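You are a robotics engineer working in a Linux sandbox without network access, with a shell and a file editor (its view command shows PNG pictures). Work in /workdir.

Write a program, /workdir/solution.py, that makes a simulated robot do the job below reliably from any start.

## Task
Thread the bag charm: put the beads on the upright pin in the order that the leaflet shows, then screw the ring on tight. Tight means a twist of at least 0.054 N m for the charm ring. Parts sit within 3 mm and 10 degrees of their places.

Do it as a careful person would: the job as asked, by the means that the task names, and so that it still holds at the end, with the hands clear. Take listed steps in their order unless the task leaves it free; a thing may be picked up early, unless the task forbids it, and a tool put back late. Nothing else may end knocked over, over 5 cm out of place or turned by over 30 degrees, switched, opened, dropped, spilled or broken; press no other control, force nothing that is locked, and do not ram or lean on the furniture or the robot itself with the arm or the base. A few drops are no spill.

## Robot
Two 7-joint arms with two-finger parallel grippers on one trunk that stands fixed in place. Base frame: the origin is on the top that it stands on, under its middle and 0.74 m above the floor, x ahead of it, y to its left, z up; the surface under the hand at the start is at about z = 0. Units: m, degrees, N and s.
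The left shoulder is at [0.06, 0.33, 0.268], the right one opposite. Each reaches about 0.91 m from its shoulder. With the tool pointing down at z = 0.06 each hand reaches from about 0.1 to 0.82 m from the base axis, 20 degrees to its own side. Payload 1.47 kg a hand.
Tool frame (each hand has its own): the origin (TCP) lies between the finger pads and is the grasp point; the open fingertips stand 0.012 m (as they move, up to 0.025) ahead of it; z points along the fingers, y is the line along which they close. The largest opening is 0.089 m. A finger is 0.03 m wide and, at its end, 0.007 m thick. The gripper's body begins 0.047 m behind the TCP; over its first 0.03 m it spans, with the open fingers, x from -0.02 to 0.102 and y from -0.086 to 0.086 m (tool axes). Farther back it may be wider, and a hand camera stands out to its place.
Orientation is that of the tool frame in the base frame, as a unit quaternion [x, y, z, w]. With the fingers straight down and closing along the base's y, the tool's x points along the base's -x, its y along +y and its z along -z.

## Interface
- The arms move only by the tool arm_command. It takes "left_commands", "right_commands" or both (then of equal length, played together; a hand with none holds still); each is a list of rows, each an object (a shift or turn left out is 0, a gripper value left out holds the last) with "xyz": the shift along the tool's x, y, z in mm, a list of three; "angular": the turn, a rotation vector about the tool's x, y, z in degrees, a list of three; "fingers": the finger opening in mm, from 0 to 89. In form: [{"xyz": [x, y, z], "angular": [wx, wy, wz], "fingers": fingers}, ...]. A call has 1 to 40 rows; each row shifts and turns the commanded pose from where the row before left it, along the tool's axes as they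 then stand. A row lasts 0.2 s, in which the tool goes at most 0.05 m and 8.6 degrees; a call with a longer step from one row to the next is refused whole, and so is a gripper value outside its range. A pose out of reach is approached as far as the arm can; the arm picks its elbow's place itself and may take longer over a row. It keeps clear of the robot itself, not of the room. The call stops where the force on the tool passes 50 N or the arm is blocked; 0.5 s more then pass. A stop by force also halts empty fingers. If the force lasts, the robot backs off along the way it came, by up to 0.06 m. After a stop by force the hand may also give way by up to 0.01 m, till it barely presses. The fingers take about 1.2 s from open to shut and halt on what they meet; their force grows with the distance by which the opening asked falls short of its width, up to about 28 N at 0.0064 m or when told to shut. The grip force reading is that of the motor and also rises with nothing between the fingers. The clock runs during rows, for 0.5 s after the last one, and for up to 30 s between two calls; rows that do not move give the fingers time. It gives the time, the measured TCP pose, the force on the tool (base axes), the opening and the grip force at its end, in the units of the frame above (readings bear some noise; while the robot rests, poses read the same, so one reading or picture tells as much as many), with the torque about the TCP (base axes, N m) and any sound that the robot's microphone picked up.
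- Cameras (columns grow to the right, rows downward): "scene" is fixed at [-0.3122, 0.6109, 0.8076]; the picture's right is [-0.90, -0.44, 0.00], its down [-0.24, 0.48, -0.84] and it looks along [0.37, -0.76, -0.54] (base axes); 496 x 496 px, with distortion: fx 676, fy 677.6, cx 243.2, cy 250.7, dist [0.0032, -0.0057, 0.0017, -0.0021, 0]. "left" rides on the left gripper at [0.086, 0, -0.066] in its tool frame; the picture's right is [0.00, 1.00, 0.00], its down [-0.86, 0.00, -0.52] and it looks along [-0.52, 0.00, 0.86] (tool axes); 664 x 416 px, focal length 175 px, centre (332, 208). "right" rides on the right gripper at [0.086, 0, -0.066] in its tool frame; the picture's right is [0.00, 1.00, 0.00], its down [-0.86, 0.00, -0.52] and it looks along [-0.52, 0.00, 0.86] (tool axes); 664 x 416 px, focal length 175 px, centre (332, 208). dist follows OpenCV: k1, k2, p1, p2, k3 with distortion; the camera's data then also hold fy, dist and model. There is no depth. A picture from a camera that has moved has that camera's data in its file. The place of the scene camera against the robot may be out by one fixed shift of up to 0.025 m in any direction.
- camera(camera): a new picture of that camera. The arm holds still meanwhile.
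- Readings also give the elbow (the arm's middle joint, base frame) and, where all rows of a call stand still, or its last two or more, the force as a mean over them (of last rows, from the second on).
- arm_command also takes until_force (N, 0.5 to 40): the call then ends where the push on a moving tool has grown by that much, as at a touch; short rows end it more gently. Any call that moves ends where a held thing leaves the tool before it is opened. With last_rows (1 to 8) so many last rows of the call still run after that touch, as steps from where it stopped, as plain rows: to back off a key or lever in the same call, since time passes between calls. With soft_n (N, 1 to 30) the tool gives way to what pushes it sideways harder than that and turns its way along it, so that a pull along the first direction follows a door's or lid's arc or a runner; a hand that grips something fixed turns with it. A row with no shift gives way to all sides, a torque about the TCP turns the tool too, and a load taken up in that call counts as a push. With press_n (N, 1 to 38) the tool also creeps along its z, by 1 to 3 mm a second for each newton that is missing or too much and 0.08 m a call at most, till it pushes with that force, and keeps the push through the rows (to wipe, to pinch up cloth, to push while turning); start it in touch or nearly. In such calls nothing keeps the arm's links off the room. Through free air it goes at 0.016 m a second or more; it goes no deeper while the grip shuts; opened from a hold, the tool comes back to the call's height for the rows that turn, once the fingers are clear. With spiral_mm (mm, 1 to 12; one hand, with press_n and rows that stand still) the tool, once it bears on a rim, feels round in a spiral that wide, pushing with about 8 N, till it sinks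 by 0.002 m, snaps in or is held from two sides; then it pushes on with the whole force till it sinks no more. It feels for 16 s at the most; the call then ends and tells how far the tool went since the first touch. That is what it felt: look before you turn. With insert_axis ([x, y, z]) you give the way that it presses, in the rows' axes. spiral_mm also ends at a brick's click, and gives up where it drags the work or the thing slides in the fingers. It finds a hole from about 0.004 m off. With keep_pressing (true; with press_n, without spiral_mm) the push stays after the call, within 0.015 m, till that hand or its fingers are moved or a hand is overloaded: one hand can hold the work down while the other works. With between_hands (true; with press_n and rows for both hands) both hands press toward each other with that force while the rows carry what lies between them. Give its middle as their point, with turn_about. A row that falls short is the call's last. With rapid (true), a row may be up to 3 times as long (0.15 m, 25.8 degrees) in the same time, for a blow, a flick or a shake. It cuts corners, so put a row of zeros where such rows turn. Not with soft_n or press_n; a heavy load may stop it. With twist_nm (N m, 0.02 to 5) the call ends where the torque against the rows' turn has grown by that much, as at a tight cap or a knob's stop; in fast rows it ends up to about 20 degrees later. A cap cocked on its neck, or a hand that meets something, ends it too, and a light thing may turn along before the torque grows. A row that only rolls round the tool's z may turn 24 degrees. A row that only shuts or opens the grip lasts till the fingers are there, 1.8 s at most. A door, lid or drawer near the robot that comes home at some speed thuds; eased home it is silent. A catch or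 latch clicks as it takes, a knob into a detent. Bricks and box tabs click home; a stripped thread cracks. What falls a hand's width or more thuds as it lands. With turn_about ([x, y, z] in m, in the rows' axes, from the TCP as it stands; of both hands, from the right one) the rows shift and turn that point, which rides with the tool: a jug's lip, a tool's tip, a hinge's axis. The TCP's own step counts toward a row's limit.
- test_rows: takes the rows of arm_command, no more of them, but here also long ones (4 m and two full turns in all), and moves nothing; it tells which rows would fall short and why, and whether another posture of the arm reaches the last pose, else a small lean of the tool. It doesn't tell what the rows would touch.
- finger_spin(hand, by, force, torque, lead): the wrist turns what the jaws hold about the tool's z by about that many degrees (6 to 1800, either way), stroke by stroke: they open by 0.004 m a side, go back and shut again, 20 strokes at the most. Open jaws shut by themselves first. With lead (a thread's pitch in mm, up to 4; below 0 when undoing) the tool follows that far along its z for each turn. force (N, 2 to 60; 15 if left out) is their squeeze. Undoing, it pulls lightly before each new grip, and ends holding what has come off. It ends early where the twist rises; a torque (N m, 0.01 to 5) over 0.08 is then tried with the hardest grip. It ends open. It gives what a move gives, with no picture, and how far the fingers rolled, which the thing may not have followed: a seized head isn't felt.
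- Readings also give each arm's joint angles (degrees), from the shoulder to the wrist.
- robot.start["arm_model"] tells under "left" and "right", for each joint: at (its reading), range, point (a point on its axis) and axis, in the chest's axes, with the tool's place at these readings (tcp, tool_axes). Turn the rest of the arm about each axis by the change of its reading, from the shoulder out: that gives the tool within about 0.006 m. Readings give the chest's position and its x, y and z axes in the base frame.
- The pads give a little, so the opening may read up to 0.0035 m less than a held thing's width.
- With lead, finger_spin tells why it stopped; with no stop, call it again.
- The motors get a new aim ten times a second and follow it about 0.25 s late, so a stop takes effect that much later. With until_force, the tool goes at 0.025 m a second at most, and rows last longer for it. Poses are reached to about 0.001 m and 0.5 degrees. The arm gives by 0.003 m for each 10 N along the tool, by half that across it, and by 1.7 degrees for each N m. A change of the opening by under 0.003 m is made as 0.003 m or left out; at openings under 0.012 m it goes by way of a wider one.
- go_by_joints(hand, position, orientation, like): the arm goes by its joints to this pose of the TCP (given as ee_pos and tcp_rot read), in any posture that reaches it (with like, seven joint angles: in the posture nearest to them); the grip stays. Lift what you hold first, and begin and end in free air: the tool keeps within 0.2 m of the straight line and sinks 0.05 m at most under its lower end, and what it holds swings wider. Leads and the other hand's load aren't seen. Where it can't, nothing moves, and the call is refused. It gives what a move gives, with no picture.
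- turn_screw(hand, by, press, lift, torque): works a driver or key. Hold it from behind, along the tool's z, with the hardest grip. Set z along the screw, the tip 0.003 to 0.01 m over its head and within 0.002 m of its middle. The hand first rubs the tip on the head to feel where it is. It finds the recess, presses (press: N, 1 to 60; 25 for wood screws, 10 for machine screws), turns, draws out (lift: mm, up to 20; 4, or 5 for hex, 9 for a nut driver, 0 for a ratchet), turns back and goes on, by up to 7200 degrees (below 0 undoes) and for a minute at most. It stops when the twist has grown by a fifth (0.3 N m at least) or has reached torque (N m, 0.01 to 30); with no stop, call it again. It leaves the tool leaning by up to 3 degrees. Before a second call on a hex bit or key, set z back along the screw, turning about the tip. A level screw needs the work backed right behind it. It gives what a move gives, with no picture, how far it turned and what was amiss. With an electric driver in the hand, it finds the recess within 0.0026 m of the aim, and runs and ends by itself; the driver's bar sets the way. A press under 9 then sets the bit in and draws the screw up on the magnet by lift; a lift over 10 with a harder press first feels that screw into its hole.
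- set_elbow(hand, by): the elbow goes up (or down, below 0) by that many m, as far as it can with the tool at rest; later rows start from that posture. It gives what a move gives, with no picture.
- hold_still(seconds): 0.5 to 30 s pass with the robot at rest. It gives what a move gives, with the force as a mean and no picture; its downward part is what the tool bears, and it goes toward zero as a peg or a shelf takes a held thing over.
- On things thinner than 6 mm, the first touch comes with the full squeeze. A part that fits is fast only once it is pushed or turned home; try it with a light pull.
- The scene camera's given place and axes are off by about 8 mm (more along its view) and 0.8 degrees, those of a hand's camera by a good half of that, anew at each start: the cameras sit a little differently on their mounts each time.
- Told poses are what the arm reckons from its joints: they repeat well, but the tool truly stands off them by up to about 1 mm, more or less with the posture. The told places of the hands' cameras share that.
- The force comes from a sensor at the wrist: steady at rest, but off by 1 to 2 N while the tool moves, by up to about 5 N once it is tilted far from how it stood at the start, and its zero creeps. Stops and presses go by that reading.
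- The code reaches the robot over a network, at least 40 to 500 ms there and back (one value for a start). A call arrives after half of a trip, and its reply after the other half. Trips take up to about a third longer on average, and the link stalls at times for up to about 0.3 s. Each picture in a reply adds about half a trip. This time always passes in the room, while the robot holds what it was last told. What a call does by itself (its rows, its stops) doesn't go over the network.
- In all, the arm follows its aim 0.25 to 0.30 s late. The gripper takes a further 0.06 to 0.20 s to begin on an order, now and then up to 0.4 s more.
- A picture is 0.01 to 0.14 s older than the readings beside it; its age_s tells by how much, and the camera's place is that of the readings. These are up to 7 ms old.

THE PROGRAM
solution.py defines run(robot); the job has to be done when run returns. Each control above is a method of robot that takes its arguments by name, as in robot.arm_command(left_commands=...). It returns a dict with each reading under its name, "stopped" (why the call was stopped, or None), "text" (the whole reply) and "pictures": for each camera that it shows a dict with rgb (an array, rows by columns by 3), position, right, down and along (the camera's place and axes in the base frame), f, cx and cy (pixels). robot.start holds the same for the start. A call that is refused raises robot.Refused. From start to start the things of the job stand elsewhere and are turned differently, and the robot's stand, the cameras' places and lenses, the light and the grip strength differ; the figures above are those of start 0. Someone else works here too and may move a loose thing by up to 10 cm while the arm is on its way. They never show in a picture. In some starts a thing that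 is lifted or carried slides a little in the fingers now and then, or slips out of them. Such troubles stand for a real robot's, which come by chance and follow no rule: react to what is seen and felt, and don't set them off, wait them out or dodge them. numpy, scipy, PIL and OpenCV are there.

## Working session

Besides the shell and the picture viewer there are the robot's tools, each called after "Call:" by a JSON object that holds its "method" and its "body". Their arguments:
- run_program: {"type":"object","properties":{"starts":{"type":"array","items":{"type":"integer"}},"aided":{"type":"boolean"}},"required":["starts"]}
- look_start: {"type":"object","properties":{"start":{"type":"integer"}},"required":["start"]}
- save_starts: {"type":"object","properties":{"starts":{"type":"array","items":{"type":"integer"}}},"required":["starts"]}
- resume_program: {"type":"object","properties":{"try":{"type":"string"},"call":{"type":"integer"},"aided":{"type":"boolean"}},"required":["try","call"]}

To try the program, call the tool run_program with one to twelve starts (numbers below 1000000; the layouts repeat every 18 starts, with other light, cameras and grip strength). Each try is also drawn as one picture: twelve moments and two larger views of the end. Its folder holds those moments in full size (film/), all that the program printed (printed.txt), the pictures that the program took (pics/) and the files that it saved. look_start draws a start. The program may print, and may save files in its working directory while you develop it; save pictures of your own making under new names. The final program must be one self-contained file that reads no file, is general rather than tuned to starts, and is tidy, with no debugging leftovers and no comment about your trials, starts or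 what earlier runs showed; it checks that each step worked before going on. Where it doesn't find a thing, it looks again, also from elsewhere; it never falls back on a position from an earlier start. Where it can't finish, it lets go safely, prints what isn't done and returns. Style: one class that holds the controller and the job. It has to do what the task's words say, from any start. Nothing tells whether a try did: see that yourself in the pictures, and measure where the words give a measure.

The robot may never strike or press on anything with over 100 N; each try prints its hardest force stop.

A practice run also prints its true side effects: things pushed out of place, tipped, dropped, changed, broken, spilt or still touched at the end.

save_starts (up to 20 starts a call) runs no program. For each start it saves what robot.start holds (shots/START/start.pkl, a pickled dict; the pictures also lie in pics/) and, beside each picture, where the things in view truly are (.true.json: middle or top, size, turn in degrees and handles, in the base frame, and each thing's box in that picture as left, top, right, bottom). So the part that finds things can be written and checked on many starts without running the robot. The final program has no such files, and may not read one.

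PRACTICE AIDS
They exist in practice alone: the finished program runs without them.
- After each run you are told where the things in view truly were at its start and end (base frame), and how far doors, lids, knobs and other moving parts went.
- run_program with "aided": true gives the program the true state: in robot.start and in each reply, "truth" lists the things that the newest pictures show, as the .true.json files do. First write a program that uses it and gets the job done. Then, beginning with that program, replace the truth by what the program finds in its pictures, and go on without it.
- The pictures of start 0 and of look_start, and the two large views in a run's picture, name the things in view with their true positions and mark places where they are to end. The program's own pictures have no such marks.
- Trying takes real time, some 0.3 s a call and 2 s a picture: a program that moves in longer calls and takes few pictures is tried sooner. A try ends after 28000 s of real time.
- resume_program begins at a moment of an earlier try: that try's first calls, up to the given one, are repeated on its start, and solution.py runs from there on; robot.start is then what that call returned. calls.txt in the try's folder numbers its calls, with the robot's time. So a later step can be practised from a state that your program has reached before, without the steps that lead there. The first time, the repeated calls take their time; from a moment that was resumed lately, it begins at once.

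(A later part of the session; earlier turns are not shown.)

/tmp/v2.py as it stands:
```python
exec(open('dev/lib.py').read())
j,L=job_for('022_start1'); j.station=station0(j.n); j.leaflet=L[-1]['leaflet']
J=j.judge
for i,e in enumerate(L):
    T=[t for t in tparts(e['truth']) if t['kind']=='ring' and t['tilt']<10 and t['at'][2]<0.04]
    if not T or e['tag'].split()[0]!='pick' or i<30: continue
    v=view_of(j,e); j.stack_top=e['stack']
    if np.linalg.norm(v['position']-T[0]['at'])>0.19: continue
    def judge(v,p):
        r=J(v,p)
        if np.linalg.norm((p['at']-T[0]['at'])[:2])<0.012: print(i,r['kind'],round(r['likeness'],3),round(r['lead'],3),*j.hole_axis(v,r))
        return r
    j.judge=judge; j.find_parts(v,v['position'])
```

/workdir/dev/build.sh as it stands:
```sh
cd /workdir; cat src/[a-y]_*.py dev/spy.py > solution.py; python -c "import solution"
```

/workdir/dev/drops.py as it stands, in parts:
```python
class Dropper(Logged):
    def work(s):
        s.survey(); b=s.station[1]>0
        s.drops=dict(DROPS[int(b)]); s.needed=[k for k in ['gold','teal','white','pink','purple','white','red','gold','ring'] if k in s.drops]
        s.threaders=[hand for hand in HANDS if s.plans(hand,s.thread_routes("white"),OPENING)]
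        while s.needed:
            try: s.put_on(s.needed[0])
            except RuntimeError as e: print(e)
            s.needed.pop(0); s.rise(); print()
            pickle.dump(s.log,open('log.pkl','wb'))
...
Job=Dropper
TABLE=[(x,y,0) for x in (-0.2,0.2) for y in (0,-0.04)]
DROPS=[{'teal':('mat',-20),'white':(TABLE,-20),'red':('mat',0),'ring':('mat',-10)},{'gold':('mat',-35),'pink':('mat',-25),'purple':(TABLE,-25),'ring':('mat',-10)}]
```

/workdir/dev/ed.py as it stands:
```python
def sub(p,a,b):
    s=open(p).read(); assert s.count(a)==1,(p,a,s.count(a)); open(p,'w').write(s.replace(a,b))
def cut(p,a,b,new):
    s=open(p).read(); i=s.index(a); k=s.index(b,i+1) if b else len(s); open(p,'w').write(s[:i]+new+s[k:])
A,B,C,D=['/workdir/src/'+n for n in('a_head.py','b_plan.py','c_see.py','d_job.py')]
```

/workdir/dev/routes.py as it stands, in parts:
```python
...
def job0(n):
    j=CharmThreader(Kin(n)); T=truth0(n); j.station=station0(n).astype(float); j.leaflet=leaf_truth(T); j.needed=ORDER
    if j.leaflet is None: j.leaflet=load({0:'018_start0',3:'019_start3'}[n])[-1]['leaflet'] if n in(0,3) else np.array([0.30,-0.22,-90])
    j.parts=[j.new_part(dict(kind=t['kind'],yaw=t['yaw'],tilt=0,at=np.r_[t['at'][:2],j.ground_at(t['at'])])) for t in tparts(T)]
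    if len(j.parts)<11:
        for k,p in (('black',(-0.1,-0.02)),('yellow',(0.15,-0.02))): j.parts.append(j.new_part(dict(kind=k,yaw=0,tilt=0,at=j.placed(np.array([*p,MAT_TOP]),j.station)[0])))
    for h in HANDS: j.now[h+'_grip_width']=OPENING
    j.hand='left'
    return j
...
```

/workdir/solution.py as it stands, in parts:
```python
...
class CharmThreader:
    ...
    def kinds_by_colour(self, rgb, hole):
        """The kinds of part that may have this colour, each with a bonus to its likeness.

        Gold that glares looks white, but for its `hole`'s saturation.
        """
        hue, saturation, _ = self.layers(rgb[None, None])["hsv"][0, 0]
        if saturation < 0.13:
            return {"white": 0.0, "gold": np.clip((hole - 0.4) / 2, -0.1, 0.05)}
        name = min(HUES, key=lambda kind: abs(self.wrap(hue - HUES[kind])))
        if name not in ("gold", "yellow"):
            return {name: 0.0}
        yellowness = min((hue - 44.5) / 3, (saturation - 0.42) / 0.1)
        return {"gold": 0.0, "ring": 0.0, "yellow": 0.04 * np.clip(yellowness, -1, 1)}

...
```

```bash
cd /workdir && cat > /tmp/e9.py <<'EOF'
exec(open('dev/ed.py').read())
sub(C,'''            return {"white": 0.0, "gold": np.clip((hole - 0.4) / 2, -0.1, 0.05)}''','''            return dict(dict.fromkeys(("gold", "ring"), np.clip((hole - 0.4) / 2, -0.1, 0.05)), white=0.0)''')
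s=open('dev/drops.py').read()
s=s[:s.index("TABLE=")]+'''TABLE=[(x,y,0) for x in (-0.2,0.2) for y in (0,-0.04)]
DROPS=[{'teal':('mat',-25),'white':(TABLE,-25),'pink':('mat',-5),'red':('mat',-20)},{'gold':('mat',-18),'pink':(TABLE,-5),'purple':(TABLE,-25),'red':([(0.022,0,0.018),(-0.022,0,0.018)],20)}]
'''
s=s.replace("if k in s.drops]","if k in s.drops]; s.needed=list(dict.fromkeys(s.needed))+['white' if not b else 'gold']")
open('dev/drops.py','w').write(s)
EOF
python /tmp/e9.py; python /tmp/v2.py | grep ^56; sh dev/build.sh; cat dev/drops.py >> solution.py; python -c "import solution"; sed -i 's/at=np.r_\[t\[/sure=True,at=np.r_[t[/' dev/routes.py; export OMP_NUM_THREADS=1 OPENBLAS_NUM_THREADS=1; python dev/routes.py 11 9
```

```text
56 gold 0.947 0.03 [-0.092 -0.072  0.993] 0.00043831766
56 ring 1.028 0.03 [-0.616 -0.217  0.758] 0.02371434multiprocessing.pool.RemoteTraceback: 
"""
Traceback (most recent call last):
  File "/workdir/dev/routes.py", line 24, in one
    p=j.choose(k); t=time.time(); r=j.go_over(p)
  File "core", line 1024, in choose
  File "core", line 1013, in search
  File "core", line 929, in look_at
  File "core", line 431, in move
  File "core", line 417, in command
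  File "core", line 417, in <genexpr>
AttributeError: 'Kin' object has no attribute 'arm_command'
"""

The above exception was the direct cause of the following exception:

Traceback (most recent call last):
  File "/workdir/dev/routes.py", line 33, in <module>
    for s in Pool(2).imap(one,[int(a) for a in sys.argv[1:]] or range(18)): print(s,flush=True)
             ~~~~~~~~~~~~^^^^^^^^^^^^^^^^^^^^^^^^^^^^^^^^^^^^^^^^^^^^^^^^^
AttributeError: 'Kin' object has no attribute 'arm_command'
```

```bash
cd /workdir && sed -i 's/p=j.choose(k); t=time.time(); r=j.go_over(p)/j.search=lambda:None; p=j.choose(k); t=time.time(); r=j.go_over(p)/' dev/routes.py
```

```text
(no output)
```

Call:
{"method": "run_program", "body": {"starts": [13,11], "aided": true}}

```text
start 13: the program ran to its end; ended at 1170 s after 573 calls; force stops 0; side effects: none; picture: runs/023_start13/film.png
truly, at the start (base frame, m): gold flat bead middle [0.382, 0.221, 0.01], turned 45.0 degrees; teal round bead middle [0.62, 0.342, 0.013], turned 50.0 degrees; white round bead middle [0.424, 0.22, 0.013], turned 38.0 degrees; pink square bead middle [0.578, 0.461, 0.013], turned 45.0 degrees; purple round bead middle [0.465, 0.205, 0.013], turned 37.0 degrees; white round bead middle [0.584, 0.376, 0.013], turned 51.0 degrees; red round bead middle [0.396, 0.266, 0.013], turned 46.0 degrees; gold flat bead middle [0.651, 0.377, 0.01], turned 27.0 degrees; charm ring middle [0.567, 0.421, 0.022], turned 51.0 degrees; bag charm leaflet middle [0.292, 0.514, 0.133], turned 38.0 degrees; charm pin middle [0.504, 0.33, 0.073], turned 45.0 degrees; nail buffer block middle [0.338, -0.083, 0.045], turned 45.0 degrees; pink polish bottle middle [0.288, -0.132, 0.035], turned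 45.0 degrees; black round bead middle [0.448, 0.245, 0.013], turned 45.0 degrees; yellow square bead middle [0.624, 0.422, 0.013], turned 45.0 degrees
truly, at the end (base frame, m): teal round bead middle [0.62, 0.342, 0.013], turned 50.0 degrees; white round bead middle [0.424, 0.22, 0.013], turned 38.0 degrees; pink square bead middle [0.504, 0.33, 0.047], turned -45.0 degrees; purple round bead middle [0.505, 0.331, 0.061], turned -136.0 degrees; white round bead middle [0.584, 0.376, 0.013], turned 51.0 degrees; red round bead middle [0.504, 0.331, 0.075], turned 68.0 degrees; gold flat bead middle [0.504, 0.33, 0.086], turned 38.0 degrees; charm ring middle [0.567, 0.421, 0.022], turned 51.0 degrees; charm pin middle [0.504, 0.33, 0.073], turned 45.0 degrees; black round bead middle [0.448, 0.245, 0.013], turned 57.0 degrees; yellow square bead middle [0.624, 0.422, 0.013], turned 45.0 degrees; bag charm leaflet middle [0.292, 0.514, 0.133], turned 38.0 degrees; nail buffer block middle [0.338, -0.083, 0.045], turned 45.0 degrees; pink polish bottle middle [0.288, -0.132, 0.035], turned 45.0 degrees; mascara carton middle [0.716, 0.585, 0.009], turned 48.0 degrees; powder compact middle [0.801, 0.5, 0.009], turned 45.0 degrees
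truly, parts that move: pink gift box inner wall turns from 90 (shut) to 0 (open) degrees: -0 at the start, -0 to -0 on the way, -0 at the end
3 looks True 11 parts
[DROP] [search gold 1] gold l 1 ; 
[DROP] [search pink 1] [no pink m0 t90/90] [move pink l-6 t90/90 x5] [search pink 1] [no pink m2 t90/90] [move pink l-6 t90/90 x2] [search pink 1] [no pink m1 t90/90] [move pink l-6 t90/90 x1] [no pink m0 t0/0] [no pink TRIED m0 t0/0] [no pink TRIED m1 t0/0] [no pink m0 t0/0] [move pink l-6 t0/0] pink l 1 ; 
[DROP] [search purple 1] [no purple m1 t90/113] [move purple l-6 t70/113 x1] purple l 1 ; 
[DROP] [search red 1] [no red m1 t43/137] [move red l-6 t43/137] red l 1 ; 
gold l 1 ; 
DONE 1169.5 wall 1116 cpu 133

start 11: the program ran to its end; ended at 4135 s after 1569 calls; force stops 0; side effects: none; picture: runs/023_start11/film.png
truly, at the start (base frame, m): gold flat bead middle [0.198, -0.157, 0.01], turned -74.0 degrees; teal round bead middle [0.113, -0.396, 0.013], turned -88.0 degrees; white round bead middle [0.14, -0.14, 0.013], turned -99.0 degrees; pink square bead middle [0.206, -0.44, 0.013], turned -90.0 degrees; purple round bead middle [0.104, -0.202, 0.013], turned -88.0 degrees; white round bead middle [0.153, -0.378, 0.013], turned -96.0 degrees; red round bead middle [0.188, -0.193, 0.013], turned -92.0 degrees; gold flat bead middle [0.114, -0.431, 0.01], turned -106.0 degrees; charm ring middle [0.206, -0.399, 0.022], turned -101.0 degrees; bag charm leaflet middle [0.383, -0.237, 0.133], turned -106.0 degrees; pink gift box right front ear middle [0.047, -0.776, 0.002], turned to -0.0 degrees (shut 90.0, open 0.0); powder compact middle [0.086, -0.62, 0.009], turned -90.0 degrees; pink gift box wall top middle [0.156, -0.743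, 0.002], turned to -0.0 degrees (shut 90.0, open 0.0); pink gift box inner wall middle [0.156, -0.713, 0.002], turned to -0.0 degrees (shut 90.0, open 0.0); pink gift box front wall middle [0.156, -0.774, 0.002], turned to -0.0 degrees (shut 90.0, open 0.0); pink gift box right side middle [0.047, -0.868, 0.002], turned to -0.0 degrees (shut 90.0, open 0.0)
truly, at the end (base frame, m): gold flat bead middle [0.199, -0.158, 0.01], turned -74.0 degrees; white round bead middle [0.175, -0.29, 0.04], turned 165.0 degrees; pink square bead middle [0.234, -0.376, 0.006], turned -62.0 degrees; purple round bead middle [0.104, -0.202, 0.013], turned -88.0 degrees; white round bead middle [0.153, -0.378, 0.013], turned -96.0 degrees; red round bead middle [0.176, -0.29, 0.054], turned -47.0 degrees; charm ring middle [0.206, -0.399, 0.022], turned -101.0 degrees; nail buffer block middle [0.002, 0.12, 0.045], turned -90.0 degrees; pink polish bottle middle [0.002, 0.19, 0.035], turned -90.0 degrees; bag charm leaflet middle [0.384, -0.237, 0.133], turned -106.0 degrees; black round bead middle [0.156, -0.19, 0.013], turned -90.0 degrees; charm pin middle [0.176, -0.29, 0.073], turned -90.0 degrees
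truly, parts that move: pink gift box right front ear turns from 90 (shut) to 0 (open) degrees: -0 at the start, -0 to -0 on the way, -0 at the end; pink gift box wall top turns from 90 (shut) to 0 (open) degrees: -0 at the start, -0 to -0 on the way, -0 at the end; pink gift box inner wall turns from 90 (shut) to 0 (open) degrees: -0 at the start, -0 to -0 on the way, -0 at the end; pink gift box front wall turns from 90 (shut) to 0 (open) degrees: -0 at the start, -0 to -0 on the way, -0 at the end; pink gift box right side turns from 90 (shut) to 0 (open) degrees: -0 at the start, -0 to -0 on the way, -0 at the end; pink gift box left front ear turns from 90 (shut) to 0 (open) degrees: -0 at the start, -0 to -0 on the way, -0 at the end; pink gift box right back ear turns from 90 (shut) to 0 (open) degrees: 0 at the start, 0 to 0 on the way, 0 at the end; pink gift box back wall turns from 90 (shut) to 0 (open) degrees: -0 at the start, -0 to -0 on the way, -0 at the end
RIED m1 t0/0] [no teal m1 t0/0] [no white TRIED m1 t0/0] [no teal m1 t0/0] [no white m7 t0/0] [no teal m0 t0/0] [no teal m0 t0/0] [no white TRIED m1 t0/0] [no teal m0 t0/0] [no white TRIED m0 t0/0] [no teal m1 t0/0] [no white TRIED m0 t0/0] [no teal m0 t0/0] [no white TRIED m0 t0/0] [no teal m0 t0/0] [no white TRIED m0 t0/0] [no teal m1 t0/0] [no white TRIED m0 t0/0] [no teal m0 t0/0] the teal part could not be put on the pin

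[DROP] [search white 1] [no white m0 t0/90] [search white 1] [no white m0 t0/?] [search white 1] [no white m2 t90/90] [move white l-6 t90/90 x5] [no white m3 t90/90] [move white l45 t90/90 x5] [search white 3] [no white m2 t90/67] [search white 1] [move white l0 t72/67 x1] white l 1 ; 
[DROP] [search pink 1] [SLIP pink thread/sight w0.0] [search pink 3] [no pink TRIED m0 t0/90] [no pink TRIED m0 t0/90] [no pink TRIED m0 t0/90] [search pink 3] [no pink TRIED m0 t0/90] [search pink 3] [no pink TRIED m0 t0/90] [search pink 3] [no pink TRIED m0 t0/90] [search pink 3] [no pink TRIED m0 t0/90] [search pink 3] [no pink TRIED m0 t0/90] [search pink 3] [no pink TRIED m0 t0/90] [search pink 3] [no pink TRIED m0 t0/90] [search pink 3] [no pink TRIED m0 t0/90] [search pink 3] [no pink TRIED m0 t0/90] [search pink 3] [no pink TRIED m0 t0/90] [search pink 3] [no pink TRIED m0 t0/90] [search pink 3] [no pink TRIED m0 t0/90] [search pink 2] [no pink TRIED m0 t0/90] [search pink 3] [no pink TRIED m0 t0/90] [search pink 3] [no pink TRIED m0 t0/90] [search pink 3] [no pink TRIED m0 t0/90] [search pink 3] [no pink TRIED m0 t0/90] [search pink 3] [no pink TRIED m0 t0/90] [search pink 3] [no pink TRIED m0 t0/90] the pink part could not be put on the pin

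[DROP] [search red 1] red l 1 ; 
[no white m0 t0/?] [no white TRIED m0 t0/?] [no white TRIED m0 t0/?] [no white TRIED m0 t0/?] [no white m0 t0/?] [no white m0 t0/?] [no white m0 t0/?] [no white TRIED m2 t90/? x5] [no white m12 t0/? x5] [no white TRIED m1 t90/? x5] [no white TRIED m6 t90/? x5] [search white 3] [no white TRIED m0 t0/?] [search white 3] [no white TRIED m9 t90/? x5] [no white TRIED m0 t0/?] [no white TRIED m0 t0/?] [no white TRIED m0 t0/?] [no white m0 t0/?] [search white 3] [no white m12 t0/? x4] [search white 3] [no white TRIED m0 t0/0] [search white 3] [no white TRIED m0 t0/?] [no white m0 t0/?] [no white TRIED m0 t0/?] [no white TRIED m0 t0/?] [search white 1] [no white m0 t0/?] [search white 1] [no white m0 t0/?] the white part could not be put on the pin

DONE 4133.6 wall 3855 cpu 1011
```

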